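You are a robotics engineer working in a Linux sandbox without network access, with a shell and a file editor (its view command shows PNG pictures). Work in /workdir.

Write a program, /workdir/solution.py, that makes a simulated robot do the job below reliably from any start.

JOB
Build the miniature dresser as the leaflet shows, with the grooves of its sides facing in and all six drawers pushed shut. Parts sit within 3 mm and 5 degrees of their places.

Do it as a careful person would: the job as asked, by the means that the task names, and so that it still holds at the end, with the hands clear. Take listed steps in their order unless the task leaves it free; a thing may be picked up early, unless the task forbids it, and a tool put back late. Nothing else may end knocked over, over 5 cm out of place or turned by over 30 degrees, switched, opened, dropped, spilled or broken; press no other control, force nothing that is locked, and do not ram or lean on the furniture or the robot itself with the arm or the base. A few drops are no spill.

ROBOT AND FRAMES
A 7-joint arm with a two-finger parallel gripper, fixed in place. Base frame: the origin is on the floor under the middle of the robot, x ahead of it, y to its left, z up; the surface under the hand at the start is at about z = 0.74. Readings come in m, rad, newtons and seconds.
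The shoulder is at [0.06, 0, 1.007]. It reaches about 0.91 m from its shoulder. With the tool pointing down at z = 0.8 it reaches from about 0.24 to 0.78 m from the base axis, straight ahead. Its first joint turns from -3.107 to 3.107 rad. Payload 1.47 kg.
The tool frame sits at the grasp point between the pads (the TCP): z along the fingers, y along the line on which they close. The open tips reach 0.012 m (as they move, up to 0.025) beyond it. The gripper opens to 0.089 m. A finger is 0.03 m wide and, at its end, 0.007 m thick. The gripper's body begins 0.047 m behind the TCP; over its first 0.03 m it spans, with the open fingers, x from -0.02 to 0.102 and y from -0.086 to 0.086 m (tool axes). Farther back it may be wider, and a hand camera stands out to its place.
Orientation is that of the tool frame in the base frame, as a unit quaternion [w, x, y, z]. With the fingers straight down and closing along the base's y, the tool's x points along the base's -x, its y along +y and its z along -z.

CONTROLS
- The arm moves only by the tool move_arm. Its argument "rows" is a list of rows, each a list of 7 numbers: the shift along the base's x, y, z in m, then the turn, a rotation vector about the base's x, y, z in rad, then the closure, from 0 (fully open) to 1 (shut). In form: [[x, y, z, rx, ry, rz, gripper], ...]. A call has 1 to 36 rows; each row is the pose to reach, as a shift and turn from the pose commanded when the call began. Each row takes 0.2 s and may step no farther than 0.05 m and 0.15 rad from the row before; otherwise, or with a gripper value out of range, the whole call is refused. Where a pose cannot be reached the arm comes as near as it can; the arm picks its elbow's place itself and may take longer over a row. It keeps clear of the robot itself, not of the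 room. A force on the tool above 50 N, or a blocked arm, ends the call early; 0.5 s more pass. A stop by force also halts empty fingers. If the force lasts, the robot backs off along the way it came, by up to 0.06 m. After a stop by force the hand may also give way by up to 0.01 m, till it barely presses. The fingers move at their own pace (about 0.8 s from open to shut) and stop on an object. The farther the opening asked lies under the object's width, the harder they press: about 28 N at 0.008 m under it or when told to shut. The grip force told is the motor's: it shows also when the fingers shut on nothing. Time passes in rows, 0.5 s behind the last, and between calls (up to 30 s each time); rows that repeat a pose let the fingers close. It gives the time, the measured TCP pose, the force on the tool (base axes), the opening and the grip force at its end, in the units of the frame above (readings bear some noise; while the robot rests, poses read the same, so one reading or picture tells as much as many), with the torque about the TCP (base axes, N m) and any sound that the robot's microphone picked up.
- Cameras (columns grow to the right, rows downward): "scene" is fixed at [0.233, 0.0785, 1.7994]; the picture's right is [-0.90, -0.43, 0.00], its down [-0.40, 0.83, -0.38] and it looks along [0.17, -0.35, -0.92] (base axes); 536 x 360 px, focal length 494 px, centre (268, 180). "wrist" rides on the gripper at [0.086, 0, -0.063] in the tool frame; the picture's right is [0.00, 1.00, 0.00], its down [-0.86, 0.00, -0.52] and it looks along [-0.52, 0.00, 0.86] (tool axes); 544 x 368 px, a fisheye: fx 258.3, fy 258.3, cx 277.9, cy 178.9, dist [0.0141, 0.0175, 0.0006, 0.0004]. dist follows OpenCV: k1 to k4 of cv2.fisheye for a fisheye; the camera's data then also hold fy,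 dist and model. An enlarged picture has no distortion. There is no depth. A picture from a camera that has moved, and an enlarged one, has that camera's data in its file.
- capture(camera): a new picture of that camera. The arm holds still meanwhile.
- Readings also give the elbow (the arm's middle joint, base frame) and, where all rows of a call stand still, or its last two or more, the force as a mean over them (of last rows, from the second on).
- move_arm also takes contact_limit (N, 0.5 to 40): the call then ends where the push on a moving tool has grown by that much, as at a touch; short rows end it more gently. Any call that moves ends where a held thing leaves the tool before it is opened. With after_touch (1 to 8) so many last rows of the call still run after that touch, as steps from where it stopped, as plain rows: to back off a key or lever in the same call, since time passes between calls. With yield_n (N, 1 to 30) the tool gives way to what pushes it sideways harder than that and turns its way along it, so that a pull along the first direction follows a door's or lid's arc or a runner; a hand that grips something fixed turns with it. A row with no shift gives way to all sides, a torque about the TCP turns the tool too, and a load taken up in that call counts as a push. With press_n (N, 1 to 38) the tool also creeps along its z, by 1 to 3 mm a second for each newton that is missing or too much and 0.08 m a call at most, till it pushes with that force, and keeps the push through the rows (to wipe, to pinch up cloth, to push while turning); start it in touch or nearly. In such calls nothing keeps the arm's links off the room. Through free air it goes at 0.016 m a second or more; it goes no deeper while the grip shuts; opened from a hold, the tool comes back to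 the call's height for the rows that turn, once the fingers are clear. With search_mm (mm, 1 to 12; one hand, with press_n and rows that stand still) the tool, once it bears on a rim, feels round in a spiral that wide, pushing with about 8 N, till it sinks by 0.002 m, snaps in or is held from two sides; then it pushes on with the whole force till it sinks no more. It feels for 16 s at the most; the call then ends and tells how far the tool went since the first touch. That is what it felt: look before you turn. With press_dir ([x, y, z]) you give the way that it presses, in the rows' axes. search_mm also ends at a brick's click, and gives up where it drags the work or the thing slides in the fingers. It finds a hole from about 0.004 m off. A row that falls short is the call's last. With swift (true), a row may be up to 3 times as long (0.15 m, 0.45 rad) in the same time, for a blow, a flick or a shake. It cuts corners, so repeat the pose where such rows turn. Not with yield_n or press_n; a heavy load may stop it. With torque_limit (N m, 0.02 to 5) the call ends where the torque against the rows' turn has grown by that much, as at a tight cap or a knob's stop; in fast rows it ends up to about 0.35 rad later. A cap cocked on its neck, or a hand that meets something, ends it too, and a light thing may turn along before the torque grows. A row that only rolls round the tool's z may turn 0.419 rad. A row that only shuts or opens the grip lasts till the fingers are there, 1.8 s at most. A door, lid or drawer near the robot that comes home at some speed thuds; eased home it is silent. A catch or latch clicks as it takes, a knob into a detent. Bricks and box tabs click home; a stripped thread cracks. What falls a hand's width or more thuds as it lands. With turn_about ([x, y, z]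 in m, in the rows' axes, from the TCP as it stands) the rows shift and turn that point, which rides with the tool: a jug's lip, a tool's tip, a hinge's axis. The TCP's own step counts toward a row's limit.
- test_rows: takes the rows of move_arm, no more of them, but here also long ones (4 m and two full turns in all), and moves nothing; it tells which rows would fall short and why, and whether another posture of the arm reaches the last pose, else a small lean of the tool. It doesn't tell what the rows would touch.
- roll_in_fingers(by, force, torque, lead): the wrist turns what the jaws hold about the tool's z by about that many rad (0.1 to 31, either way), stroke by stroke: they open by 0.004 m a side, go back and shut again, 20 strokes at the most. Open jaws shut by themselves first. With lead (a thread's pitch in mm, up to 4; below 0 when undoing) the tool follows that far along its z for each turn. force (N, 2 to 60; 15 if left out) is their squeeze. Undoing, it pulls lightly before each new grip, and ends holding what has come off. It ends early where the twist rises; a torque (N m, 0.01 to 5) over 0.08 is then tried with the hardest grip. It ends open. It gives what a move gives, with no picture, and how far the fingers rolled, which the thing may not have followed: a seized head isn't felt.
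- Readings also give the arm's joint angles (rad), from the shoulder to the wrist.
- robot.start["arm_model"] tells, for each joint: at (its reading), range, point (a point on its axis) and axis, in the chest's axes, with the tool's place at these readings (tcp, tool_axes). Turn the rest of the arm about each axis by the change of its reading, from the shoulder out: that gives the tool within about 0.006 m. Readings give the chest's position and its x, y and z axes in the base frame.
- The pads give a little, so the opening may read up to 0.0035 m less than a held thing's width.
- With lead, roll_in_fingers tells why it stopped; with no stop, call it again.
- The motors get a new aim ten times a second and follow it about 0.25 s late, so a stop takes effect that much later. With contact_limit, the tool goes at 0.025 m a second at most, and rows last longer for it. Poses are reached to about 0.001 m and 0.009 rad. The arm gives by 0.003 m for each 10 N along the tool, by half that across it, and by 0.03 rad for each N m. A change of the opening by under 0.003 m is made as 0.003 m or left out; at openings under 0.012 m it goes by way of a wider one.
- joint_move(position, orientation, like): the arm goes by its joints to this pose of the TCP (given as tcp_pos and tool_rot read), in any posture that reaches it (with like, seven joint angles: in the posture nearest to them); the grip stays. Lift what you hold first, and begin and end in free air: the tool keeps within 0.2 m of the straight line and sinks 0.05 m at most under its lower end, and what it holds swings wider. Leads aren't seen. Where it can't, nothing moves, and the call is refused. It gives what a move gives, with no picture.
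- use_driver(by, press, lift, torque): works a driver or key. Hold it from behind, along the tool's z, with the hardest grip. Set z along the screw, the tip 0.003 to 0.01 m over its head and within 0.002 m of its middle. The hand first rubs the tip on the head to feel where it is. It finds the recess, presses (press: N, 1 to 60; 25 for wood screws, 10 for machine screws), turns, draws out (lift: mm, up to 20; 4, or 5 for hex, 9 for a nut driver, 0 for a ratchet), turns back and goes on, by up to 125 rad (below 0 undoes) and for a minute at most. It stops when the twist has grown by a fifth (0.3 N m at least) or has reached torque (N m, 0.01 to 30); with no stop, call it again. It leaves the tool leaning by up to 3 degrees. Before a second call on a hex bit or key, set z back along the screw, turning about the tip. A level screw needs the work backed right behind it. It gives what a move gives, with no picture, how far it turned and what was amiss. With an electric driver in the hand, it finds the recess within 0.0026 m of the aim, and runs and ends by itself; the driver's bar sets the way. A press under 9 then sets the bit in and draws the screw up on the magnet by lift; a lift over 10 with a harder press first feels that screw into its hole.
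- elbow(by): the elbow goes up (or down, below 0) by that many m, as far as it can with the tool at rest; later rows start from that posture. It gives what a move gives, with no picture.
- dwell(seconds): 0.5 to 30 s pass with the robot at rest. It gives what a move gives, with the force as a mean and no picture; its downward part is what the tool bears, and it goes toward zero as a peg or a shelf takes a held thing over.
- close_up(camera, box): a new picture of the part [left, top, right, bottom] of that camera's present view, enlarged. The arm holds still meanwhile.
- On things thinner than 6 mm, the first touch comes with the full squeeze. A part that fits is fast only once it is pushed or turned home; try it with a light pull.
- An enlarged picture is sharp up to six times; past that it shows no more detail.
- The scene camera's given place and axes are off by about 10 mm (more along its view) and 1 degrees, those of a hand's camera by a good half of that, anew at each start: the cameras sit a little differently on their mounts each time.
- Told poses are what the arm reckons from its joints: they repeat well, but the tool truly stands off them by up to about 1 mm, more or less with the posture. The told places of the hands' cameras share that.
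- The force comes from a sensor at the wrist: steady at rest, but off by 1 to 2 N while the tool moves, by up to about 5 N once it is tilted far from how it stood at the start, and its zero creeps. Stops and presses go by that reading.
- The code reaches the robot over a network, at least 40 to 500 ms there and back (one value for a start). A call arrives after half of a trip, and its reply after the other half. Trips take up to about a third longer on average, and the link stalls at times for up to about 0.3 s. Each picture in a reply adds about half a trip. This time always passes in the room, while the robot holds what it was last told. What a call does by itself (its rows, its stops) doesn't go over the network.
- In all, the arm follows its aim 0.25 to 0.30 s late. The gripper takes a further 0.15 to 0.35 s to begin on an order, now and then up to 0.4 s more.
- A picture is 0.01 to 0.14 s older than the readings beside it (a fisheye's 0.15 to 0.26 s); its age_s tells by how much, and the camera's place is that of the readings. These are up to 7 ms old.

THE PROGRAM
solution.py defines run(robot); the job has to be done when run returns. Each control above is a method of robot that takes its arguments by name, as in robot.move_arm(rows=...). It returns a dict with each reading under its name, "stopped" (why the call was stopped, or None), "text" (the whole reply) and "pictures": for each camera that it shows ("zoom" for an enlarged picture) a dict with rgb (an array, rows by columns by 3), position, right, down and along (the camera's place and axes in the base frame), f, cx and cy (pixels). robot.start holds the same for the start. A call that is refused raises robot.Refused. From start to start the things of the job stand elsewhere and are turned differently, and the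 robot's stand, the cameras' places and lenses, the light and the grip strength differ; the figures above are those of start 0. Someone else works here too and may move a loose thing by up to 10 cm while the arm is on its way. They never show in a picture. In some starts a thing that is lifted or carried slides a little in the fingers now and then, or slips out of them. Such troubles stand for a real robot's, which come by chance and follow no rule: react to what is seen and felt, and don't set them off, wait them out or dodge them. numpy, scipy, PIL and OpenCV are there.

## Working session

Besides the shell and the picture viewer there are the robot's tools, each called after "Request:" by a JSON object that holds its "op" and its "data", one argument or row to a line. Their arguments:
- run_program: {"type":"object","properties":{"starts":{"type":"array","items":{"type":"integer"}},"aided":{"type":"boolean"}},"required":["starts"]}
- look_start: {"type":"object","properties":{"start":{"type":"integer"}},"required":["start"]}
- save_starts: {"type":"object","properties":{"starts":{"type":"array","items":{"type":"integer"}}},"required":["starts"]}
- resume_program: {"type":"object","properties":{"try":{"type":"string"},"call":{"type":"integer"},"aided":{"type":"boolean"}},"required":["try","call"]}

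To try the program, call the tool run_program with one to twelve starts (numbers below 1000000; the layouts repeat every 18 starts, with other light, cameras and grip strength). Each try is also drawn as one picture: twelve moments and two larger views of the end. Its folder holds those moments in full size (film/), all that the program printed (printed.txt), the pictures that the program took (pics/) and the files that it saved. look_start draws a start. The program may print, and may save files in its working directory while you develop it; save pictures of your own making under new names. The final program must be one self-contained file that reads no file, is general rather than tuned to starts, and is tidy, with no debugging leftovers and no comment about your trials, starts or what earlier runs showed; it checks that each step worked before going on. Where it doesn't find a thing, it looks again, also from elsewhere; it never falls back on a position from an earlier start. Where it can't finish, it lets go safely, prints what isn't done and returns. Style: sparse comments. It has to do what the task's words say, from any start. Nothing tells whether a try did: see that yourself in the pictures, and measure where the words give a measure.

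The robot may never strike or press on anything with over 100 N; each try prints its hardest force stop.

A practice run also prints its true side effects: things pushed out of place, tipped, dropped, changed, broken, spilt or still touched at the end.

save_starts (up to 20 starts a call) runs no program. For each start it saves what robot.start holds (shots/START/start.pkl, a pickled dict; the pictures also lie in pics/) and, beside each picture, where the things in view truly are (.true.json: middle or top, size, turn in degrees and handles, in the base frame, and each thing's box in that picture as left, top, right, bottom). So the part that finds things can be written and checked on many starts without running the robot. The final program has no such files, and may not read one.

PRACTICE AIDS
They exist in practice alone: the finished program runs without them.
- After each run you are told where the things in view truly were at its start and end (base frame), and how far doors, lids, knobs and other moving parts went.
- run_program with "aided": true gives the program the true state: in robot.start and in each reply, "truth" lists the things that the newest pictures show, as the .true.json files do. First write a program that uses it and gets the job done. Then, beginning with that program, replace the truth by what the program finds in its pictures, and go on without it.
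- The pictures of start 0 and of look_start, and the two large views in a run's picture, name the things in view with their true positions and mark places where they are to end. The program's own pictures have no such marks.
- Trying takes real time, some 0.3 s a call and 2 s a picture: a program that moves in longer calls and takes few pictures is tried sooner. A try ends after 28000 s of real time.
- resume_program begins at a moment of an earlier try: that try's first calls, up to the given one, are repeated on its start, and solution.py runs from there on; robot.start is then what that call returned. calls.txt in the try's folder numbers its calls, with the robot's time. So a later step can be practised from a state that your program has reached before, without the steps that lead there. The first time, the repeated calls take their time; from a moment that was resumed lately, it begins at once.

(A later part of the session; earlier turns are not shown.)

```bash
cd /workdir && cat src/30_vision.py src/35_search.py; cat dev/wrap.py dev/drops.py dev/load.py dev/show.sh dev/resume.py
```

```text
# ---------------------------------------------------------------- pictures

class View:
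    """A picture with its camera's pose in the base frame and, for the wrist camera, the tool's."""

    def __init__(self, picture, tool=None, opening=0.0):
        self.rgb, self.tool, self.opening = picture["rgb"], tool, opening
        self.f, self.centre = picture["f"], np.array([picture["cx"], picture["cy"]]) - 0.5
        self.fisheye = np.array(picture["dist"]) if picture.get("model") == "fisheye" else None
        rot = Rotation.from_matrix(np.c_[picture["right"], picture["down"], picture["along"]]).as_matrix()
        self.told = self.pose = frame(rot, picture["position"])
        self.size = np.array(self.rgb.shape[1::-1])
        self.smooth = cv2.GaussianBlur(self.rgb.astype(np.float32), (0, 0), 0.7)

    def mounted(self, error):
        """The camera's pose once the error of its mount (tool frame) is allowed for."""
        return self.tool @ error @ inv(self.tool) @ self.told

    def pixels(self, points):
        """Pixels of points given in the camera's frame."""
        if self.fisheye is None:
            return points[:, :2] / points[:, 2:].clip(1e-3) * self.f + self.centre
        r = norm(points[:, :2], axis=1).clip(1e-9)
        t = np.arctan2(r, points[:, 2])
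        t = t * (1 + sum(k * t ** (2 * i + 2) for i, k in enumerate(self.fisheye)))
        return points[:, :2] * (t / r)[:, None] * self.f + self.centre

    def project(self, points):
        return self.pixels(apply(inv(self.pose), np.atleast_2d(points)))

    def within(self, pixels, margin=3):
        ok = ((pixels > margin) & (pixels < self.size - 1 - margin)).all(axis=-1)
        if self.fisheye is not None:
            ok &= norm(pixels - self.centre, axis=-1) < 1.05 * self.f
        return ok

    def sample(self, pixels):
        flat = pixels.reshape(pixels.shape[0], -1, 2).astype(np.float32)
        colours = cv2.remap(self.smooth, flat, None, cv2.INTER_LINEAR, borderMode=cv2.BORDER_REPLICATE)
        return colours.reshape(*pixels.shape[:-1], 3)


class Trace:
    """The visible edge pieces of a shape in one view, with the picture's edges found across each."""

    def __init__(self, view, shape, seen_from, covers, reach):
        self.view, self.reach = view, reach
        eye = inv(seen_from)[:3, 3]
        pixels = view.pixels(apply(seen_from, shape.points))
        step = view.pixels(apply(seen_from, shape.points + MM * shape.along)) - pixels
        scale = norm(step, axis=1)
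        stride = np.round(7 / scale.clip(0.3)).clip(1).astype(int)
        index = np.flatnonzero((shape.rank % stride == 0) & (scale > 0.25) & view.within(pixels))
        index = index[~shape.hides(eye, shape.points[index])]
        for other, seen in covers:
            back = inv(seen)
            index = index[~other.hides(back[:3, 3], apply(back @ seen_from, shape.points[index]))]
        self.points, self.pixels = shape.points[index], pixels[index]
        self.group = shape.group[index]
        tangent = step[index] / scale[index, None]
        self.normal = tangent[:, ::-1] * [-1, 1]
        beyond = np.einsum("nkd,nd->nk", shape.around[index], self.points - eye).argmax(axis=1)
        outline = ~shape.wood[index, beyond]
        self.weight = np.where(outline, 1.0, np.interp(shape.bend[index], (20, 28, 50, 55), (0.02, 0.35, 0.35, 0.6)))
        self.weight *= np.where(shape.wood[index].mean(axis=1) > 0.5, 0.4, 1.0)
        self.weight *= np.minimum(1, (shape.length * scale)[index] / 5)
        apart = self.pixels[:, None] - self.pixels
        in_line = (np.abs((apart * self.normal).sum(axis=2)) < 1.5) & (np.abs(self.normal @ self.normal.T) > 0.97)
        self.weight /= (in_line * (1 - norm(apart, axis=2) / 7).clip(0)).sum(axis=1).clip(1)
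        self.pull = self.weight * shape.stress[self.group]
        self.strength = self.place = np.zeros((0, 2 * reach + 1))
        if len(index):
            self.scan(tangent, np.minimum(3.0, 0.5 * (scale * stride)[index]))

    def scan(self, tangent, half):
        offsets = np.arange(-self.reach - 2, self.reach + 3)
        grid = (self.pixels[:, None, None] + offsets[:, None, None] * self.normal[:, None, None]
                + np.linspace(-1, 1, 5)[:, None] * (tangent * half[:, None])[:, None, None])
        colour = self.view.sample(grid).mean(axis=2)
        slope = norm(colour[:, 2:] - colour[:, :-2], axis=2)
        level = (colour[:, 2:] + colour[:, :-2]).mean(axis=2) / 2
        left, mid, right = slope[:, :-2], slope[:, 1:-1], slope[:, 2:]
        contrast = (mid - 1.5).clip(0) / (level[:, 1:-1] + 25)
        peak = (mid > left) & (mid >= right) & self.view.within(grid[:, 2:-2, 2], 1)
        self.strength = peak * contrast ** 2 / (contrast ** 2 + 0.09 ** 2)
        self.place = offsets[2:-2] + peak * 0.5 * (right - left) / (2 * mid - left - right).clip(1e-6)

    def offsets(self, seen_from):
        return ((self.view.pixels(apply(seen_from, self.points)) - self.pixels) * self.normal).sum(axis=1)


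class Fit:
    """Fits parameters to pictures. Each sight is (view, shape, parameters -> pose in the camera, covers)."""

    def __init__(self, sights, sigma, start=None, search=True):
        self.sights, self.sigma = sights, np.asarray(sigma, float)
        self.d = np.zeros(len(self.sigma)) if start is None else np.array(start, float)
        self.support = self.balance = self.evidence = 0.0
        if search and self.trace(None):
            self.search()
            if self.trace(6):
                self.search(0.25)
        for widths in ((2.5, 1.8, 1.3), (1.3, 1.0, 0.8, 0.8)):
            if self.trace(7):
                for width in widths:
                    self.refine(width)

    def trace(self, reach):
        """Looks across the edges as they now lie, and takes their motion as linear in the parameters."""
        traces, rates = [], []
        nudges = 0.01 * np.diag(self.sigma)
        if reach is None:
            if not self.trace(1):
                return False
            reach = int(np.clip(3 * np.percentile(norm(self.rate, axis=1), 90), 6, 90))
        for view, shape, seen_from, covers in self.sights:
            t = Trace(view, shape, seen_from(self.d), covers, reach)
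            traces.append(t)
            rates.append(np.transpose([t.offsets(seen_from(self.d + n)) for n in nudges]) * 100)
        self.traces, self.reach, self.rate, self.at = traces, reach, np.vstack(rates), self.d / self.sigma
        self.strength, self.place, self.weight, self.pull, self.group = (
            np.concatenate(column) for column in zip(*((t.strength, t.place, t.weight, t.pull, t.group) for t in traces)))
        self.count = len(self.weight)
        return self.count >= 8

    def table(self, width):
        """For each edge piece and offset, how well a picture edge bears it out."""
        best = self.strength.copy()
        for k in range(1, int(2.5 * width) + 1):
            fade = np.exp(-0.5 * (k / width) ** 2)
            best[:, k:] = np.maximum(best[:, k:], fade * self.strength[:, :-k])
            best[:, :-k] = np.maximum(best[:, :-k], fade * self.strength[:, k:])
        return np.pad(best * self.pull[:, None], ((0, 0), (1, 1))).astype(np.float32)

    def search(self, size=1.0):
        """Random search that narrows down on several of its best guesses at once."""
        rng = np.random.default_rng(0)
        rows = np.arange(0, self.count, 1 + self.count // 350)
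        rate, n = self.rate[rows], len(self.at)
        gain, axes = np.linalg.eigh(rate.T @ rate / len(rows))
        pixels = np.sqrt(gain.clip(1e-9))
        width = max(1.0, min(self.reach / 8, size * pixels.max() / 2.5))
        steps = np.minimum(1.3 * size, self.reach / 2 / pixels)
        seeds, each = self.at[None], 6000
        while True:
            guesses = seeds[:, None] + (rng.normal(size=(len(seeds), each, n)) * steps) @ axes.T
            guesses = np.vstack([seeds, guesses.reshape(-1, n)])
            cells = np.rint((guesses - self.at) @ rate.T).astype(int).clip(-self.reach - 1, self.reach + 1)
            score = self.table(width)[rows, cells + self.reach + 1].sum(axis=1) / self.pull[rows].sum()
            order = np.argsort(0.004 * (guesses ** 2).sum(axis=1) - score)[:300]
            seeds = guesses[order[:1]]
            for g in guesses[order]:
                if len(seeds) < 10 and norm((seeds - g) @ axes * pixels, axis=1).min() > 1.5 * width:
                    seeds = np.vstack([seeds, g])
            if width < 0.8:
                break
            steps, each, width = np.minimum(0.7 * size, 0.8 * width / pixels), 350, 0.75 * width
        self.d = seeds[0] * self.sigma

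    def refine(self, width):
        x = self.d / self.sigma
        miss = self.place - (self.rate @ (x - self.at))[:, None]
        vote = self.strength * np.exp(-0.5 * (miss / width) ** 2)
        best = np.arange(self.count), vote.argmax(axis=1)
        miss, vote = miss[best], vote[best]
        w = vote * self.pull / 2.0 ** 2
        information = self.rate.T @ (self.rate * w[:, None]) + np.eye(len(x))
        self.d = (x + np.linalg.solve(information, self.rate.T @ (w * miss) - x)) * self.sigma
        self.support = float(vote @ self.weight / self.weight.sum())
        self.evidence = float((np.sqrt(vote) - 0.4) @ self.weight)
        votes, totals = (np.bincount(self.group, w, 3) for w in (vote * self.weight, self.weight))
        self.balance = float(np.exp(np.log((votes + 0.5) / (totals + 3)).mean()))


def widen(fit, sigma, *stages):
    """Fits with narrow doubt, then with that of each stage (below, margin, sigma) if the support is below its mark.

    A wider fit is kept only if it does better by the margin.
    """
    best = fit(sigma)
    for below, margin, wider in stages:
        if best.support < below and (other := fit(wider)).support > best.support + margin:
            best = other
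    return best


# ---------------------------------------------------------------- finding things

def resting(shape, rot, lift=0.0):
    """The pose of a shape that rests with this turn on the board, or this far (mm) above it."""
    x, y, _ = apply(rot, shape.middle)
    return frame(pos=(-x, -y, (BOARD + lift) * MM - apply(rot, shape.corners)[:, 2].min())) @ rot


class Template:
    """A resting shape's edges as seen from above, in three groups by their direction."""

    LAYER = 4.5

    def __init__(self, shape, rot, lift=0.0):
        self.rest = resting(shape, rot, lift)
        eyes = [apply(inv(self.rest), np.array([0.13 * np.cos(a), 0.13 * np.sin(a), 0.33])) for a in np.arange(8) * 0.785]
        index = np.flatnonzero((shape.rank % (6 if shape.radius > 0.05 else 5) == 0) & (shape.bend > 40))
        seen = np.mean([~shape.hides(eye, shape.points[index]) for eye in eyes], axis=0)
        seen *= np.where(shape.wood[index].mean(axis=1) > 0.5, 0.4, 1.0)
        index, seen = index[seen > 0.3], seen[seen > 0.3]
        points, along = apply(self.rest, shape.points[index]) / MM, shape.along[index] @ rot[:3, :3].T
        self.upright = np.abs(along[:, 2]) > 0.8
        layer = (points[:, 2] - BOARD) / self.LAYER
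        self.layer = np.rint(np.where(self.upright, 4 * np.rint(layer / 4), layer)).astype(int)
        self.points, self.angle = points[:, :2], np.arctan2(along[:, 1], along[:, 0])
        self.group = np.abs(along).argmax(axis=1)
        totals = np.bincount(self.group, seen, 3)
        self.weight, self.power = seen / totals[self.group], np.sqrt(totals) / np.sqrt(totals).sum()
        self.radius = norm(self.points, axis=1).max()


class Chart:
    """The edges of several views laid onto level planes over an area (mm, in the frame `home`)."""

    def __init__(self, views, home, area, pitch=2.0):
        self.views, self.home, self.pitch, self.layers = views, home, pitch, {}
        self.xs, self.ys = (np.arange(a, b, pitch) for a, b in area)
        self.tensors = [self.tensor(view) for view in views]

    def tensor(self, view):
        """For each pixel: how surely it lies on an edge, times the edge's direction; and whether it counts."""
        height = view.pose[2, 3] - self.home[2, 3]
        scale = view.f * MM * max(0.5, -view.pose[2, 2]) / height
        light = np.log(view.smooth + 25)
        gx, gy = (cv2.Sobel(light, cv2.CV_32F, *order, scale=0.25) for order in ((1, 0), (0, 1)))
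        tensor = np.dstack([(a * b).mean(axis=2) for a, b in ((gx, gx), (gx, gy), (gy, gy))])
        tensor /= tensor[..., :1] + tensor[..., 2:] + 0.07 ** 2
        tensor = cv2.GaussianBlur(tensor, (0, 0), max(0.4, 0.45 * self.pitch * scale))
        valid = view.within(np.dstack(np.meshgrid(*map(np.arange, view.size)))).astype(np.uint8)
        for solid in Hand.at(view.opening).shown.solids if view.tool is not None else ():
            outline = view.project(apply(view.tool, solid.points)).clip(-3000, 3000).astype(np.int32)
            cv2.fillConvexPoly(valid, cv2.convexHull(outline), 0)
        return np.dstack([tensor, cv2.erode(valid, np.ones((7, 7)))]).astype(np.float32)

    def layer(self, index):
        """Evidence at one height: for level edges (two maps, by twice their angle) and for upright ones."""
        if index not in self.layers:
            x, y = np.meshgrid(self.xs, self.ys)
            points = np.stack([x, y, 0 * x + BOARD + index * Template.LAYER], axis=-1) * MM
            total, count = np.zeros((3, *x.shape), np.float32), 0.1
            for view, tensor in zip(self.views, self.tensors):
                pixels = view.project(apply(self.home, points.reshape(-1, 3))).reshape(*x.shape, 2)
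                pixels = pixels.clip(-1e4, 1e4).astype(np.float32)
                a, b, c, valid = np.moveaxis(cv2.remap(tensor, pixels, None, cv2.INTER_LINEAR), -1, 0)
                (uy, vy), (ux, vx) = (np.moveaxis(np.gradient(pixels, axis=k), -1, 0) for k in (0, 1))
                xx, xy, yy = (a * p * r + b * (p * s + q * r) + c * q * s
                              for p, q, r, s in ((ux, vx, ux, vx), (ux, vx, uy, vy), (uy, vy, uy, vy)))
                gain = valid * (a + c) / (xx + yy + 1e-9)
                cos, sin = (yy - xx) * gain, -2 * xy * gain
                eye = apply(inv(self.home), view.pose[:3, 3]) / MM
                ray = 2 * np.arctan2(y - eye[1], x - eye[0])
                total += [cos, sin, cos * np.cos(ray) + sin * np.sin(ray)]
                count = count + valid
            self.layers[index] = (total / count).astype(np.float32)
        return self.layers[index]

    def find(self, template, count):
        """The best places for a template, as (score, pose)."""
        edge = int(template.radius / self.pitch) + 2
        maps = {k: np.pad(self.layer(k), ((0, 0), (edge, edge), (edge, edge))) for k in set(template.layer)}
        rows, columns = len(self.ys), len(self.xs)
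        best, yaws = np.full((rows, columns), -1, np.float32), np.zeros((rows, columns))
        for yaw in np.linspace(0, 2 * np.pi, 4 * int(template.radius / self.pitch + 1), endpoint=False):
            rot = np.array([[np.cos(yaw), -np.sin(yaw)], [np.sin(yaw), np.cos(yaw)]])
            cells = np.rint(template.points @ rot.T / self.pitch).astype(int) + edge
            angle = 2 * (template.angle + yaw)
            gains = np.c_[np.cos(angle), np.sin(angle), 0 * angle]
            gains = np.where(template.upright[:, None], [0, 0, 1], gains) * template.weight[:, None]
            sums = np.zeros((3, rows, columns), np.float32)
            for (i, j), layer, gain, group in zip(cells, template.layer, gains, template.group):
                for k in np.flatnonzero(np.abs(gain) > 0.1 * np.abs(gain).max()):
                    cv2.scaleAdd(maps[layer][k, j:j + rows, i:i + columns], gain[k], sums[group], sums[group])
            score = np.exp(np.tensordot(template.power.astype(np.float32), np.log(sums.clip(0.01)), 1))
            yaws[score > best] = yaw
            best = np.maximum(best, score)
        found = []
        for _ in range(count):
            j, i = np.unravel_index(best.argmax(), best.shape)
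            pose = self.home @ shift(self.xs[i], self.ys[j]) @ turn("z", yaws[j, i] / DEG) @ template.rest
            found.append((float(best[j, i]), pose))
            cv2.circle(best, (int(i), int(j)), int(22 / self.pitch), -1, -1)
        return found




# ---- development only
import time, pickle, os, traceback, builtins
np.set_printoptions(precision=2, suppress=True, linewidth=250)
RESUME = None; LOG = []; SPY = [None]; COUNT = [0]; FITS = {}; MARKS = {}; SAVE = [True]
def log(*a):
    if SPY[0] is None: return
    with open('log.txt', 'a') as f: builtins.print(*a, file=f)
def print(*a, **k):
    builtins.print(f'@{SPY[0].n}' if SPY[0] else '', *a, **k); log('!!', *a)
class Spy:
    def __init__(self, robot):
        self.r, self.start, self.Refused, self.n, self.truth = robot, robot.start, robot.Refused, 0, robot.start.get('truth')
        self.pics, self.clock = 0, 0
    def __getattr__(self, name):
        f = getattr(self.r, name)
        def call(**k):
            r = f(**k); self.n += 1; self.clock = r.get('clock', self.clock)
            if r.get('truth') is not None and r.get('pictures'): self.truth = r['truth']
            if r.get('pictures'):
                self.pics += 1
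                for p in r['pictures'].values(): p['index'] = self.pics
            if 'tcp_pos' in r and (name != 'dwell' or r['stopped']):
                log(f"  [{self.n}] {name} rows={len(k.get('rows', []))} lim={k.get('contact_limit')} t={r['clock']:.1f} p={np.array(r['tcp_pos'])*1000} F={np.array(r['wrist_force'])} w={r['gripper_width']*1000:.1f} q={np.array(r['joint angles'])} {('STOP ' + r['stopped']) if r['stopped'] else ''}")
            if 'tcp_pos' in r:
                extra = [l for l in r['text'].splitlines() if l.split(':')[0] not in r]
                if extra: log('       TEXT', extra)
            return r
        return call
def overlay(fit, tag):
    ims = {}
    for (view, shape, seen, covers), t in zip(fit.sights, getattr(fit, 'traces', [])):
        im = ims.setdefault(id(view), np.ascontiguousarray(view.rgb[..., ::-1]))
        for p in view.pixels(apply(seen(fit.d), t.points)):
            cv2.circle(im, tuple(np.int32(p * 16)), 14, (0, 255, 0), -1, cv2.LINE_AA, 4)
    for k, im in enumerate(ims.values()):
        cv2.putText(im, f'{tag} {fit.support:.2f}', (4, 530), 0, 0.6, (0, 255, 255), 2)
        cv2.imwrite(f'fit_{COUNT[0]:03d}_{k}.jpg', im, [1, 80])
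_fit = Bench.fit
def fit_logged(self, parts, views, pivot, sigma, shape=None):
    f = _fit(self, parts, views, pivot, sigma, shape)
    if not SAVE[0] or SPY[0] is None: return f
    COUNT[0] += 1
    tag = parts[0].kind.name + ('+' if len(parts) > 1 else '') + (' held' if parts[0] is self.held else '')
    log(f"  fit {COUNT[0]} @{SPY[0].n} {tag}: d={f.d[:3]/MM}{f.d[3:6]/DEG} sup={f.support:.2f} bal={f.balance:.2f} ev={f.evidence:.0f} n={f.count}")
    overlay(f, tag)
    FITS[COUNT[0]] = dict(world=world(self), parts=[([self.base] + self.parts).index(p) if p in [self.base] + self.parts else (p.kind.name, p.pose) for p in parts],
                          views=[(v.index, v.tool, v.opening, v.pose) for v in views], pivot=pivot, sigma=sigma, shape=next((n for n in ('bulk', 'front') if shape is getattr(parts[0].kind, n)), None), d=f.d)
    return f
Bench.fit = fit_logged
def world(b):
    return dict(home=b.home, site=b.site, done=[SLOTS.index(s) for s in b.done], mount=b.arm.mount, hold=b.hold, held=b.parts.index(b.held) if b.held in b.parts else None, hue=b.board_hue, holders=b.holders, leaflet=b.leaflet.points / MM,
                parts=[(p.kind.name, p.pose, SLOTS.index(p.slot) if p.slot else None) for p in b.parts], closure=b.arm.closure, aim=b.arm.aim)
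def restore(b, w):
    b.home, b.arm.mount, b.hold, b.parts, b.board_hue, b.holders = w['home'], w['mount'], w['hold'], [], w['hue'], w['holders']
    b.place = b.base.pose = w.get('site', w['home'])
    b.done = {SLOTS[k] for k in w.get('done', [s for _, _, s in w['parts'] if s is not None])}
    for name, pose, slot in w['parts']:
        b.parts.append(Part(KINDS[name], pose)); b.parts[-1].slot = None if slot is None else SLOTS[slot]
    p = w['leaflet']; b.leaflet = leaflet(p[:, 0].min(), p[:, 0].max(), p[:, 1].min())
    b.held = None if w['held'] is None else b.parts[w['held']]
    b.arm.closure, b.arm.aim = w['closure'], w['aim']
_vi = View.__init__
def view_init(self, picture, *a, **k):
    _vi(self, picture, *a, **k); self.index = picture.get('index', 0)
View.__init__ = view_init
def brief(b, p):
    m = inv(b.home) @ p.pose; return f'{p.kind.name}{np.round(apply(m, p.kind.shape.middle) / MM)}{np.round(rotvec(m) / DEG)}'
def traced(cls, name, before=None, after=None, quiet=False):
    f = getattr(cls, name)
    def g(self, *a, **k):
        if SPY[0] is None: return f(self, *a, **k)
        if before: before(self, *a, **k)
        old = SAVE[0]; SAVE[0] = old and not quiet
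        try: r = f(self, *a, **k)
        finally: SAVE[0] = old
        if after: after(self, r, *a, **k)
        return r
    setattr(cls, name, g)
def dump(): pickle.dump(dict(fits=FITS, marks=MARKS, reviews=REVIEWS), open('log.pkl', 'wb'))
REVIEWS = []
def mark(b, slot):
    MARKS[SPY[0].n] = world(b); log(f'== {slot.name} mark {SPY[0].n} t={SPY[0].clock:.0f}')
traced(Builder, 'step', before=mark)
traced(Builder, 'take', before=lambda b, p: log('  take', brief(b, p.part), f'cost {p.cost:.2f} room {p.room} g', np.round(p.grasp.pose[:3, 3] / MM), np.round(p.grasp.pose[:3, 2], 2), p.joints))
traced(Builder, 'make_room', before=lambda b, s: print('make room', s.name))
traced(Builder, 'set_down', before=lambda b, p, *a: log('  set down', (inv(b.home) @ p)[:3, 3] / MM))
traced(Builder, 'push_in', after=lambda b, r, s, stop: log(f'  pushed in: out {r:.2f} stop {stop}'))
traced(Builder, 'examine', after=lambda b, r, p: log(f'  EXAMINED {p.slot.name} out {r[0]:.1f} {r[1]} site', (inv(b.home) @ b.site)[:2, 3] / MM, f'{rotvec(inv(b.home) @ b.site)[2] / DEG:.1f}'))
traced(Builder, 'gauge', after=lambda b, r, s: log(f'  gauge {r} {b.standing(s).min():.1f} {b.standing(s).max():.1f}'))
traced(Builder, 'back_out', before=lambda b, s, c: print('back out', s.name, c))
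traced(Bench, 'route', after=lambda b, r, *a: log(f'  route slack {r[0]:.2f} z {(r[1][0][2, 3] - b.home[2, 3]) / MM if r[1] else 0:.0f}'))
traced(Scout, 'judge', quiet=True, after=lambda b, r, p, v: r > 0.38 and log(f'    judge {brief(b, p)} {r:.2f} views {len(p.shown_in(v))} like {b.likeness(p, v):.2f}'))
traced(Scout, 'identify', quiet=True, after=lambda b, r, p, v, *a: log(f'    identify {brief(b, p)} same={r}'))
traced(Scout, 'search', before=lambda b, v, a: REVIEWS.append(dict(world=world(b), area=a)),
       after=lambda b, r, v, a: (REVIEWS[-1].update(views=[(x.index, x.tool, x.opening, x.pose) for x in v], after=world(b)), log('  FOUND', len(b.parts), *(brief(b, p) for p in b.loose))))
traced(Scout, 'get_bearings', after=lambda b, r, v: log('  bearings', b.board_hue, b.leaflet.points.min(axis=0) / MM, b.leaflet.points.max(axis=0) / MM))
traced(Bench, 'calibrate', after=lambda b, f: log('  calib', b.arm.mount[:3, 3] / MM, rotvec(b.arm.mount) / DEG, b.home[:3, 3] / MM, rotvec(b.home) / DEG))
traced(Arm, 'repose', before=lambda a, j: np.abs(j - a.joints).max() > 0.3 and log('   planned', j))
traced(Arm, 'move', after=lambda a, r, *l, **k: r and (gap(a.aim, a.pose)[0] > 1.3 or gap(a.aim, a.pose)[1] > 0.7) and log('   OFF', (a.pose - a.aim)[:3, 3] / MM, gap(a.aim, a.pose)[1]))
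def true_pose(t):
    name = t['name'].split()[-1]; P = frame(pos=t['centre']) @ turn('z', t['yaw'])
    if name == 'back': P = P @ turn('x', 3)
    return Part(KINDS[name], P @ frame(pos=-KINDS[name].bulk.middle))
def from_truth(b, truth):
    for t in truth:
        p = true_pose(t)
        if all(norm(p.centre - q.centre) > 0.02 for q in b.parts): b.parts.append(p)
def base_from_truth(truth):
    for name, off in (('dresser top', (175, 155)), ('gallery rail', (335, 137)), ('dresser divider', (215, 52))):
        for t in truth:
            if t['name'] == name: return frame(pos=(*t['centre'][:2], 0.769)) @ turn('z', t['yaw']) @ shift(*off)
_run = run
def run(robot):
    spy = SPY[0] = Spy(robot)
    if RESUME:
        spy.start = {**spy.start, **spy.dwell(seconds=0.5)}; spy.start['pictures'] = spy.capture(camera='wrist')['pictures']
        Builder.prepare = lambda b: restore(b, pickle.loads(RESUME))
    if 'main' in globals(): Builder.assemble = main
    try: _run(spy)
    except Exception: print(traceback.format_exc()[-700:])
    print('t', spy.clock); dump()
_withdraw = Builder.withdraw
def withdraw(b):
    print('drift', (inv(b.home) @ b.site)[:2, 3] / MM, f'{rotvec(inv(b.home) @ b.site)[2] / DEG:.1f}'); _withdraw(b)
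Builder.withdraw = withdraw

# ---- fault injection (practice only)
DROP = dict(rng=None, slots=None, left=None)
_install, _move = Builder.install, Arm.move
def install(b, slot):
    if DROP['rng'] is None:
        rng = DROP['rng'] = np.random.default_rng(int(abs(b.home[0, 3] * 1e7)) % 100000)
        DROP['slots'] = {SLOTS[k] for k in WHICH(rng)}
    if slot in DROP['slots']:
        DROP['slots'].discard(slot); DROP['left'] = DROP['rng'].uniform(0.05, 0.95); DROP['name'] = slot.name; DROP['b'] = b
    try: return _install(b, slot)
    finally: DROP['left'] = None
def move(a, *legs, touch=None):
    if DROP['left'] is None: return _move(a, *legs, touch=touch)
    share, DROP['left'] = DROP['left'], None
    n = max(1, int(share * len(legs) + 0.5))
    _move(a, *legs[:n], touch=touch)
    was = a.closure; a.grip(a.opening + 14); a.closure = was; _move(a, (a.aim, 1))
    print('DROP', DROP['name'], np.round(apply(inv(DROP['b'].home) @ a.pose @ DROP['b'].hold, DROP['b'].held.kind.shape.middle) / MM))
    a.stopped = 'dropped'
    return False
Builder.install, Arm.move = install, move
def WHICH(rng): return [rng.integers(0, 3), 4, rng.integers(5, 9), *rng.choice(np.arange(9, 15), 2, replace=False), 15]
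import sys,pickle,json,time,glob,functools
sys.path.insert(0,'/workdir')
from solution import *
import solution
from PIL import Image
@functools.cache
def files(run):
    fs=[f for f in sorted(glob.glob(f'/workdir/runs/{run}/pics/*.png'),key=lambda f:int(f.split('/')[-1].split('_')[0])) if '/000_' not in f and f.count('.')==1]
    if 'RESUME = b' in open(f'/workdir/runs/{run}/solution.py').read(): fs=fs[next(i for i,f in enumerate(fs) if '_wrist' in f):]
    return fs
def pic(run,index):
    f=files(run)[index-1]; d=json.load(open(f[:-4]+'.json')); d['rgb']=np.array(Image.open(f).convert('RGB')); d['file']=f; return d
def views(run, items):
    vs=[]
    for index,tool,opening,pose in items:
        p=pic(run,index); v=View(p,tool,opening); v.pose=pose; v.file=p['file']; vs.append(v)
    return vs
def bench(start, cls=None):
    class R: pass
    R.start=pickle.load(open(f'/workdir/shots/{start%18}/start.pkl','rb'))
    return (cls or Builder)(R)
@functools.cache
def logof(run): return pickle.load(open(f'/workdir/runs/{run}/log.pkl','rb'))
def case(run,k):
    F=logof(run)['fits'][k]; b=bench(int(run.split('start')[1])); restore(b,F['world']); vs=views(run,F['views'])
    parts=[([b.base]+b.parts)[p] if isinstance(p,int) else Part(KINDS[p[0]],p[1]) for p in F['parts']]
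    return b,parts,vs,F
def draw(fits, view, colours=((0,255,0),(0,0,255),(255,200,0)), gamma=0.7):
    im=(255*(np.ascontiguousarray(view.rgb[...,::-1])/255)**gamma).astype(np.uint8)
    for fit,c in zip(fits,colours):
        for (v,shape,seen,covers),t in zip(fit.sights,getattr(fit,'traces',[])):
            if v is view:
                for p,w in zip(v.pixels(apply(seen(fit.d),t.points)),t.weight):
                    if w>0.05: cv2.circle(im,tuple(np.int32(p*16)),12,c,-1,cv2.LINE_AA,4)
    cv2.putText(im,' '.join(f'{f.support:.2f}' for f in fits),(4,530),0,0.6,(0,255,255),2)
    return im
def sheet(ims,cols,out='tmp/m.png',scale=1.0):
    ims=list(ims)+[0*ims[0]]*(-len(ims)%cols)
    m=np.vstack([np.hstack(ims[i:i+cols]) for i in range(0,len(ims),cols)]); cv2.imwrite(out,cv2.resize(m,None,fx=scale,fy=scale,interpolation=cv2.INTER_AREA))
#!/bin/bash
# usage: show.sh RUN "pattern" N
grep -m1 -A$3 -- "$2" /workdir/runs/$1/log.txt | sed 's/ q=\[[^]]*\]//; s/ bal=.*//; s/move_arm rows=/mv/; s/lim=None //; s/  */ /g' | cut -c1-${4:-170}
import sys,pickle
run,call=sys.argv[1],int(sys.argv[2])
w=pickle.load(open(f'/workdir/runs/{run}/log.pkl','rb'))['marks'][call]
open('/workdir/solution.py','a').write(f'\nRESUME = {pickle.dumps(w)!r}\n')
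```

```bash
cd /workdir && ls -d runs/023* && for s in 72 73 80; do echo "== $s"; cat runs/023_start$s/printed.txt | cut -c1-160; done
```

```text
runs/023_start72
runs/023_start73
runs/023_start76
runs/023_start80
== 72
@185 DROP divider [-181.  -38.  193.]
@185 divider: the arm was stopped on its way (dropped)
@268 DROP top [-68. -41. 144.]
@268 top: the arm was stopped on its way (dropped)
@319 make room top
@337 make room top
@337 top: no top can be brought to its place
@352 make room top
@352 top: no top can be brought to its place
@365 make room top
@365 top: no top can be brought to its place
@377 make room top
@377 top: no top can be brought to its place
@389 make room top
@389 top: no top can be brought to its place
@401 make room top
@401 top: no top can be brought to its place
@401 Stopped: the top couldn't be fitted.
@401 drift [0.9  0.02] -0.1
@402 Not done: top, lower left shelf, lower right shelf, upper left shelf, upper right shelf, bottom left drawer, bottom right drawer, middle left drawer, middl
@402 t 767.4
== 73
@128 DROP left side [-61.  -3.  71.]
@128 left side: the arm didn't get there (dropped)
@261 DROP top [-174. -157.  143.]
@261 top: the arm was stopped on its way (dropped)
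@385 DROP upper left shelf [-30. -96. 142.]
@385 upper left shelf: the arm was stopped on its way (dropped)
@526 back out bottom right drawer 4
@561 DROP middle left drawer [151.  53. 165.]
@561 middle left drawer: the arm was stopped on its way (dropped)
@685 make room upper right drawer
@716 DROP upper right drawer [119. -54. 143.]
@716 upper right drawer: the arm was stopped on its way (dropped)
@779 DROP rail [-75. -31. 138.]
@779 rail: the arm was stopped on its way (dropped)
@886 drift [-39.14 -45.74] 0.8
@887 The dresser is built and its drawers are shut.
@887 t 1726.3
== 80
@105 DROP left side [-62.  -3.  72.]
@105 left side: the arm didn't get there (dropped)
@239 DROP top [-153. -132.  143.]
@239 top: the arm was stopped on its way (dropped)
@366 DROP upper left shelf [ 106. -146.  139.]
@366 upper left shelf: the arm was stopped on its way (dropped)
@466 DROP bottom left drawer [ 86. -67. 143.]
@466 bottom left drawer: the arm was stopped on its way (dropped)
@579 bottom left drawer: it isn't seen in its place
@683 bottom left drawer: it isn't seen in its place
@796 bottom left drawer: it isn't seen in its place
@896 bottom left drawer: it isn't seen in its place
@1001 bottom left drawer: it isn't seen in its place
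@1135 make room middle right drawer
@1167 DROP middle right drawer [ -16. -115.   45.]
@1167 middle right drawer: the arm didn't get there (dropped)
@1213 make room upper left drawer
@1222 upper left drawer: the fingers didn't get hold of the drawer
@1291 make room upper left drawer
@1341 make room upper right drawer
@1404 DROP rail [-233.  -79.  137.]
@1404 rail: the arm was stopped on its way (dropped)
@1474 drift [-46.51 -48.7 ] -0.6
@1477 The dresser is built and its drawers are shut.
@1477 t 3239.4
```

```bash
cd /workdir && dev/show.sh 023_start72 "DROP top" 60 260
```

```text
!! DROP top [-68. -41. 144.]
!! top: the arm was stopped on its way (dropped)
 [269] mv4 t=525.5 p=[ 486.7 -224.1 961.2] F=[-1.9 1.2 0.2] w=49.2 
 OFF [-0.07 -1.34 0.49] 0.4105124654903539
 [270] mv1 t=527.1 p=[ 486.3 -223.8 961.3] F=[-1.7 1.3 0.2] w=88.8 
 [273] mv5 t=530.9 p=[ 414.3 -326.7 959.6] F=[-1.9 1.1 0.1] w=88.8 
 OFF [ 0.48 0.79 -1.08] 0.4008965756986987
 route slack 1.22 z 191
 [276] mv6 t=535.6 p=[ 390.9 -191.7 961.9] F=[-1.7 1.2 0.3] w=88.8 
 OFF [ 0.32 -1.05 1.21] 0.3437197888393166
 planned [-0.77 -0.29 -0.03 2.43 0.61 1.1 -1.9 ]
 [277] joint_move rows=0 t=537.8 p=[ 390.4 -190.5 960.8] F=[-1.6 1.2 0.3] w=88.8 
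 judge drawer[-137. 12. -7.][ -0. 0. -89.] 0.78 views 3 like 0.61
 judge shelf[ 135. -158. -9.][ 0. 180. 0.] 0.41 views 1 like 0.60
 judge top[-68. -74. -10.][ 6. -1. 176.] 0.71 views 3 like 0.81
 identify top[-68. -74. -10.][ 7. -1. 176.] same=True
 judge top[-68. -74. -10.][ 7. -1. 176.] 0.72 views 3 like 0.81
 FOUND 15 drawer[-137. 12. -7.][ -0. 0. -89.] drawer[211. 72. -7.][ 0. -0. -4.] drawer[ 301. -236. -10.][ 1. 23. -174.] drawer[234. -55. -7.][ 0. 1. -15.] drawer[383. 46. -7.][ 0. 0. 150.] shelf[ 215. -159. -9.][ -0. 1. -180.] rail[-335. -138. -6.][-2. -0. 0.]
 route slack 1.22 z 192
 [280] mv10 t=546.6 p=[654. -97.4 960.9] F=[-2.1 0.4 0.8] w=88.8 
 [283] mv6 t=550.6 p=[ 525.1 -202.6 960.5] F=[-1.9 1. 0.6] w=88.8 
 route slack 1.25 z 192
 [286] mv7 t=554.8 p=[ 383.6 -334.5 960.7] F=[-1.9 1.4 0.4] w=88.8 
 route slack 1.22 z 192
 [289] mv8 t=559.2 p=[ 240.8 -491.1 960.5] F=[-1.6 1. 0.2] w=88.8 
 [292] mv6 t=563.2 p=[ 112.9 -593.8 960. ] F=[-1.3 1.4 -0.1] w=88.8 
 route slack 1.22 z 192
 [295] mv6 t=567.3 p=[ 6.4 -507.2 960.5] F=[-1.4 1.1 0. ] w=88.8 
 planned [-1.89 0.36 0.02 1.62 0.44 1.48 -2.25]
 [296] joint_move rows=0 t=568.9 p=[ 6.9 -508. 960. ] F=[-1.6 1.1 0. ] w=88.8 
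 route slack 1.22 z 192
 [299] mv8 t=573.2 p=[ 115.8 -338.2 959.8] F=[-1.4 1.1 0.5] w=88.8 
 OFF [ 0.57 0.92 -0.8 ] 0.19048685926153708
 route slack 1.25 z 192
 [302] mv7 t=577.6 p=[ 275.9 -227. 960.8] F=[-1.5 1.1 0. ] w=88.8 
 planned [-1.09 -0.65 -0.05 2.72 0.59 1.05 -1.69]
 [303] joint_move rows=0 t=579.2 p=[ 275.6 -227.3 960.6] F=[-1.7 1.1 0. ] w=88.8 
 route slack 1.25 z 192
 [306] mv7 t=583.5 p=[ 397.3 -111.9 960.9] F=[-2.2 0.6 0.6] w=88.8 
 route slack 1.25 z 192
 [309] mv7 t=587.8 p=[515.4 18. 960.7] F=[-1.9 0.9 0.2] w=88.8 
 planned [-0.04 -0.24 -0.06 2.44 0.66 0.68 -1.35]
 [310] joint_move rows=0 t=589.6 p=[515.1 17.6 960.7] F=[-1.9 1. 0.5] w=88.8 
 judge drawer[-137. 12. -7.][ -0. 0. -89.] 0.80 views 5 like 0.56
 judge drawer[211. 72. -7.][ 0. 0. -4.] 0.80 views 3 like 0.46
 judge drawer[ 301. -236. -10.][ 1. 23. -174.] 0.75 views 2 like 0.51
 judge drawer[234. -55. -7.][ 0. 0. -15.] 0.77 views 4 like 0.55
 judge drawer[383. 46. -7.][ 0. -0. 150.] 0.77 views 3 like 0.65
 judge shelf[ 215. -158. -9.][ 1. -1. 180.] 0.64 views 4 like 0.74
 judge rail[-335. -138. -5.][-1. -0. 0.] 0.70 views 3 like 0.63
 judge drawer[407. -72. -7.][ 0. -0. 50.] 0.70 views 3 like 0.65
 judge shelf[ 375. -158. -8.][ -0. -178. -1.] 0.60 views 4 like 0.78
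 judge shelf[ 295. -157. -9.][-179. 0. -0.] 0.60 views 3 like 0.73
 judge top[-67. -74. -10.][ 7. 0. 176.] 0.74 views 4 like 0.72
 judge shelf[ 135. -158. -9.][ 0. -1. 180.] 0.56 views 4 like 0.67
 judge shelf[ 157. -158. -9.][ 0. 0. -0.] 0.39 views 4 like 0.55
 route slack 1.23 z 192
 [313] mv15 t=598.9 p=[ 201.7 -308.3 922.1] F=[-1.8 1.1 0.5] w=88.8 
 planned [-1.41 -0.14 -0.01 2.35 0.44 1.3 -2.41]
 [314] joint_move rows=0 t=601.6 p=[ 200.6 -308.7 921.7] F=[-1.9 1.1 0.3] w=88.8 
 identify shelf[ 135. -158. -9.][-179. 0. -0.] same=True
```

```bash
cd /workdir && grep -n "== top\|take top\|set down\|FOUND\|!!" runs/023_start72/log.txt | cut -c1-330 | tail -40; ls runs/023_start72/ | grep -v "^fit_" ; ls runs/023_start72/film | head -20
```

```text
180:  FOUND 16 drawer[-137.   12.   -7.][  0.  -0. -89.] drawer[211.  72.  -7.][ 0. -0. -4.] side[-280.  -53.   36.][ -0.   0. 180.] drawer[ 301. -236.  -10.][   1.   23. -174.] drawer[234. -55.  -7.][  0.   1. -15.] drawer[383.  46.  -7.][  0.   0. 150.] divider[-215.  -53.   36.][  0.   0. 180.] side[-150.  -53.   36.][-0.  0.
274:!! DROP divider [-181.  -38.  193.]
275:!! divider: the arm was stopped on its way (dropped)
298:  FOUND 16 drawer[-137.   12.   -7.][  0.  -0. -89.] drawer[211.  72.  -7.][ 0. -0. -4.] drawer[ 301. -236.  -10.][   1.   23. -174.] drawer[234. -55.  -7.][  0.   1. -15.] drawer[383.  46.  -7.][  0.   0. 150.] shelf[ 215. -159.   -9.][  -0.    1. -180.] rail[-335. -138.   -6.][-2. -0.  0.] drawer[407. -72.  -7.][ 0.  0. 50
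392:== top mark 255 t=497
393:  take top[-175. -156.   -7.][ -0. 180.   0.] cost 0.70 room 9 g [ 0.  0. 22.] [ 0.  0. -1.] [-0.16 -0.04  0.    2.49 -0.    0.69 -0.94]
408:!! DROP top [-68. -41. 144.]
409:!! top: the arm was stopped on its way (dropped)
425:  FOUND 15 drawer[-137.   12.   -7.][ -0.   0. -89.] drawer[211.  72.  -7.][ 0. -0. -4.] drawer[ 301. -236.  -10.][   1.   23. -174.] drawer[234. -55.  -7.][  0.   1. -15.] drawer[383.  46.  -7.][  0.   0. 150.] shelf[ 215. -159.   -9.][  -0.    1. -180.] rail[-335. -138.   -6.][-2. -0.  0.] drawer[407. -72.  -7.][ 0.  0. 50
470:  FOUND 16 drawer[-137.   12.   -7.][ -0.   0. -89.] drawer[211.  72.  -7.][ 0.  0. -4.] drawer[ 301. -236.  -10.][   1.   23. -174.] drawer[234. -55.  -7.][  0.   0. -15.] drawer[383.  46.  -7.][  0.  -0. 150.] shelf[ 215. -158.   -9.][  1.  -1. 180.] rail[-335. -138.   -5.][-1. -0.  0.] drawer[407. -72.  -7.][ 0. -0. 50.] 
479:== top mark 319 t=609
480:!! make room top
495:  set down [154.1  -5.  -20. ]
506:== top mark 337 t=655
507:!! make room top
508:!! top: no top can be brought to its place
526:  FOUND 16 drawer[154.  -5.  -7.][  0.   0. -90.] drawer[211.  72.  -7.][ 0. -0. -4.] drawer[ 301. -236.  -10.][   2.   23. -174.] drawer[234. -55.  -7.][  0.  -0. -15.] drawer[383.  46.  -7.][  0.   0. 150.] shelf[ 215. -158.   -8.][  -1.    1. -180.] rail[-335. -138.   -5.][-1. -0.  0.] drawer[407. -72.  -7.][ 0. -0. 50.] 
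539:== top mark 352 t=683
540:!! make room top
541:!! top: no top can be brought to its place
553:  FOUND 16 drawer[154.  -5.  -7.][  1.  -0. -90.] drawer[211.  72.  -7.][ 0. -0. -4.] drawer[ 301. -236.  -10.][   2.   23. -174.] drawer[234. -55.  -7.][  0.  -0. -15.] drawer[383.  46.  -7.][  0.   0. 150.] shelf[ 215. -158.   -8.][  -1.    1. -180.] rail[-335. -138.   -5.][-1. -0.  0.] drawer[407. -72.  -7.][ 0. -0. 50.] 
562:== top mark 365 t=704
563:!! make room top
564:!! top: no top can be brought to its place
574:  FOUND 16 drawer[154.  -5.  -7.][  0.  -0. -90.] drawer[211.  72.  -7.][ 0. -0. -4.] drawer[ 301. -236.  -10.][   2.   23. -174.] drawer[234. -55.  -7.][ -0.  -0. -15.] drawer[383.  46.  -7.][  0.   0. 150.] shelf[ 215. -158.   -8.][  -1.    1. -180.] rail[-335. -138.   -5.][-1. -0.  0.] drawer[407. -72.  -7.][ 0. -0. 50.] 
583:== top mark 377 t=724
584:!! make room top
585:!! top: no top can be brought to its place
595:  FOUND 16 drawer[154.  -5.  -7.][  0.  -0. -90.] drawer[211.  72.  -7.][ 0. -0. -4.] drawer[ 301. -236.  -10.][   2.   23. -174.] drawer[234. -55.  -7.][ -0.  -0. -15.] drawer[383.  46.  -7.][  0.   0. 150.] shelf[ 215. -158.   -8.][  -1.    1. -180.] rail[-335. -138.   -5.][-1. -0.  0.] drawer[407. -72.  -7.][ 0. -0. 50.] 
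603:== top mark 389 t=742
604:!! make room top
605:!! top: no top can be brought to its place
614:  FOUND 16 drawer[155.  -5.  -7.][ -0.  -1. -90.] drawer[211.  72.  -7.][ 0. -0. -4.] drawer[ 301. -236.  -10.][   2.   23. -174.] drawer[234. -55.  -7.][ -1.  -0. -15.] drawer[383.  46.  -7.][  0.   0. 150.] shelf[ 215. -158.   -8.][  -1.    1. -180.] rail[-335. -138.   -5.][-1. -0.  0.] drawer[407. -72.  -7.][ 0. -0. 50.] 
623:== top mark 401 t=762
624:!! make room top
625:!! top: no top can be brought to its place
626:!! Stopped: the top couldn't be fitted.
627:!! drift [0.9  0.02] -0.1
629:!! Not done: top, lower left shelf, lower right shelf, upper left shelf, upper right shelf, bottom left drawer, bottom right drawer, middle left drawer, middle right drawer, upper left drawer, upper right drawer, rail.
630:!! t 767.4
calls.txt
film
film.png
log.pkl
log.txt
pics
printed.txt
solution.py
00_0s.png
01_24s.png
02_57s.png
03_87s.png
04_126s.png
05_183s.png
06_254s.png
07_318s.png
08_440s.png
09_548s.png
10_718s.png
11_768s.png
```

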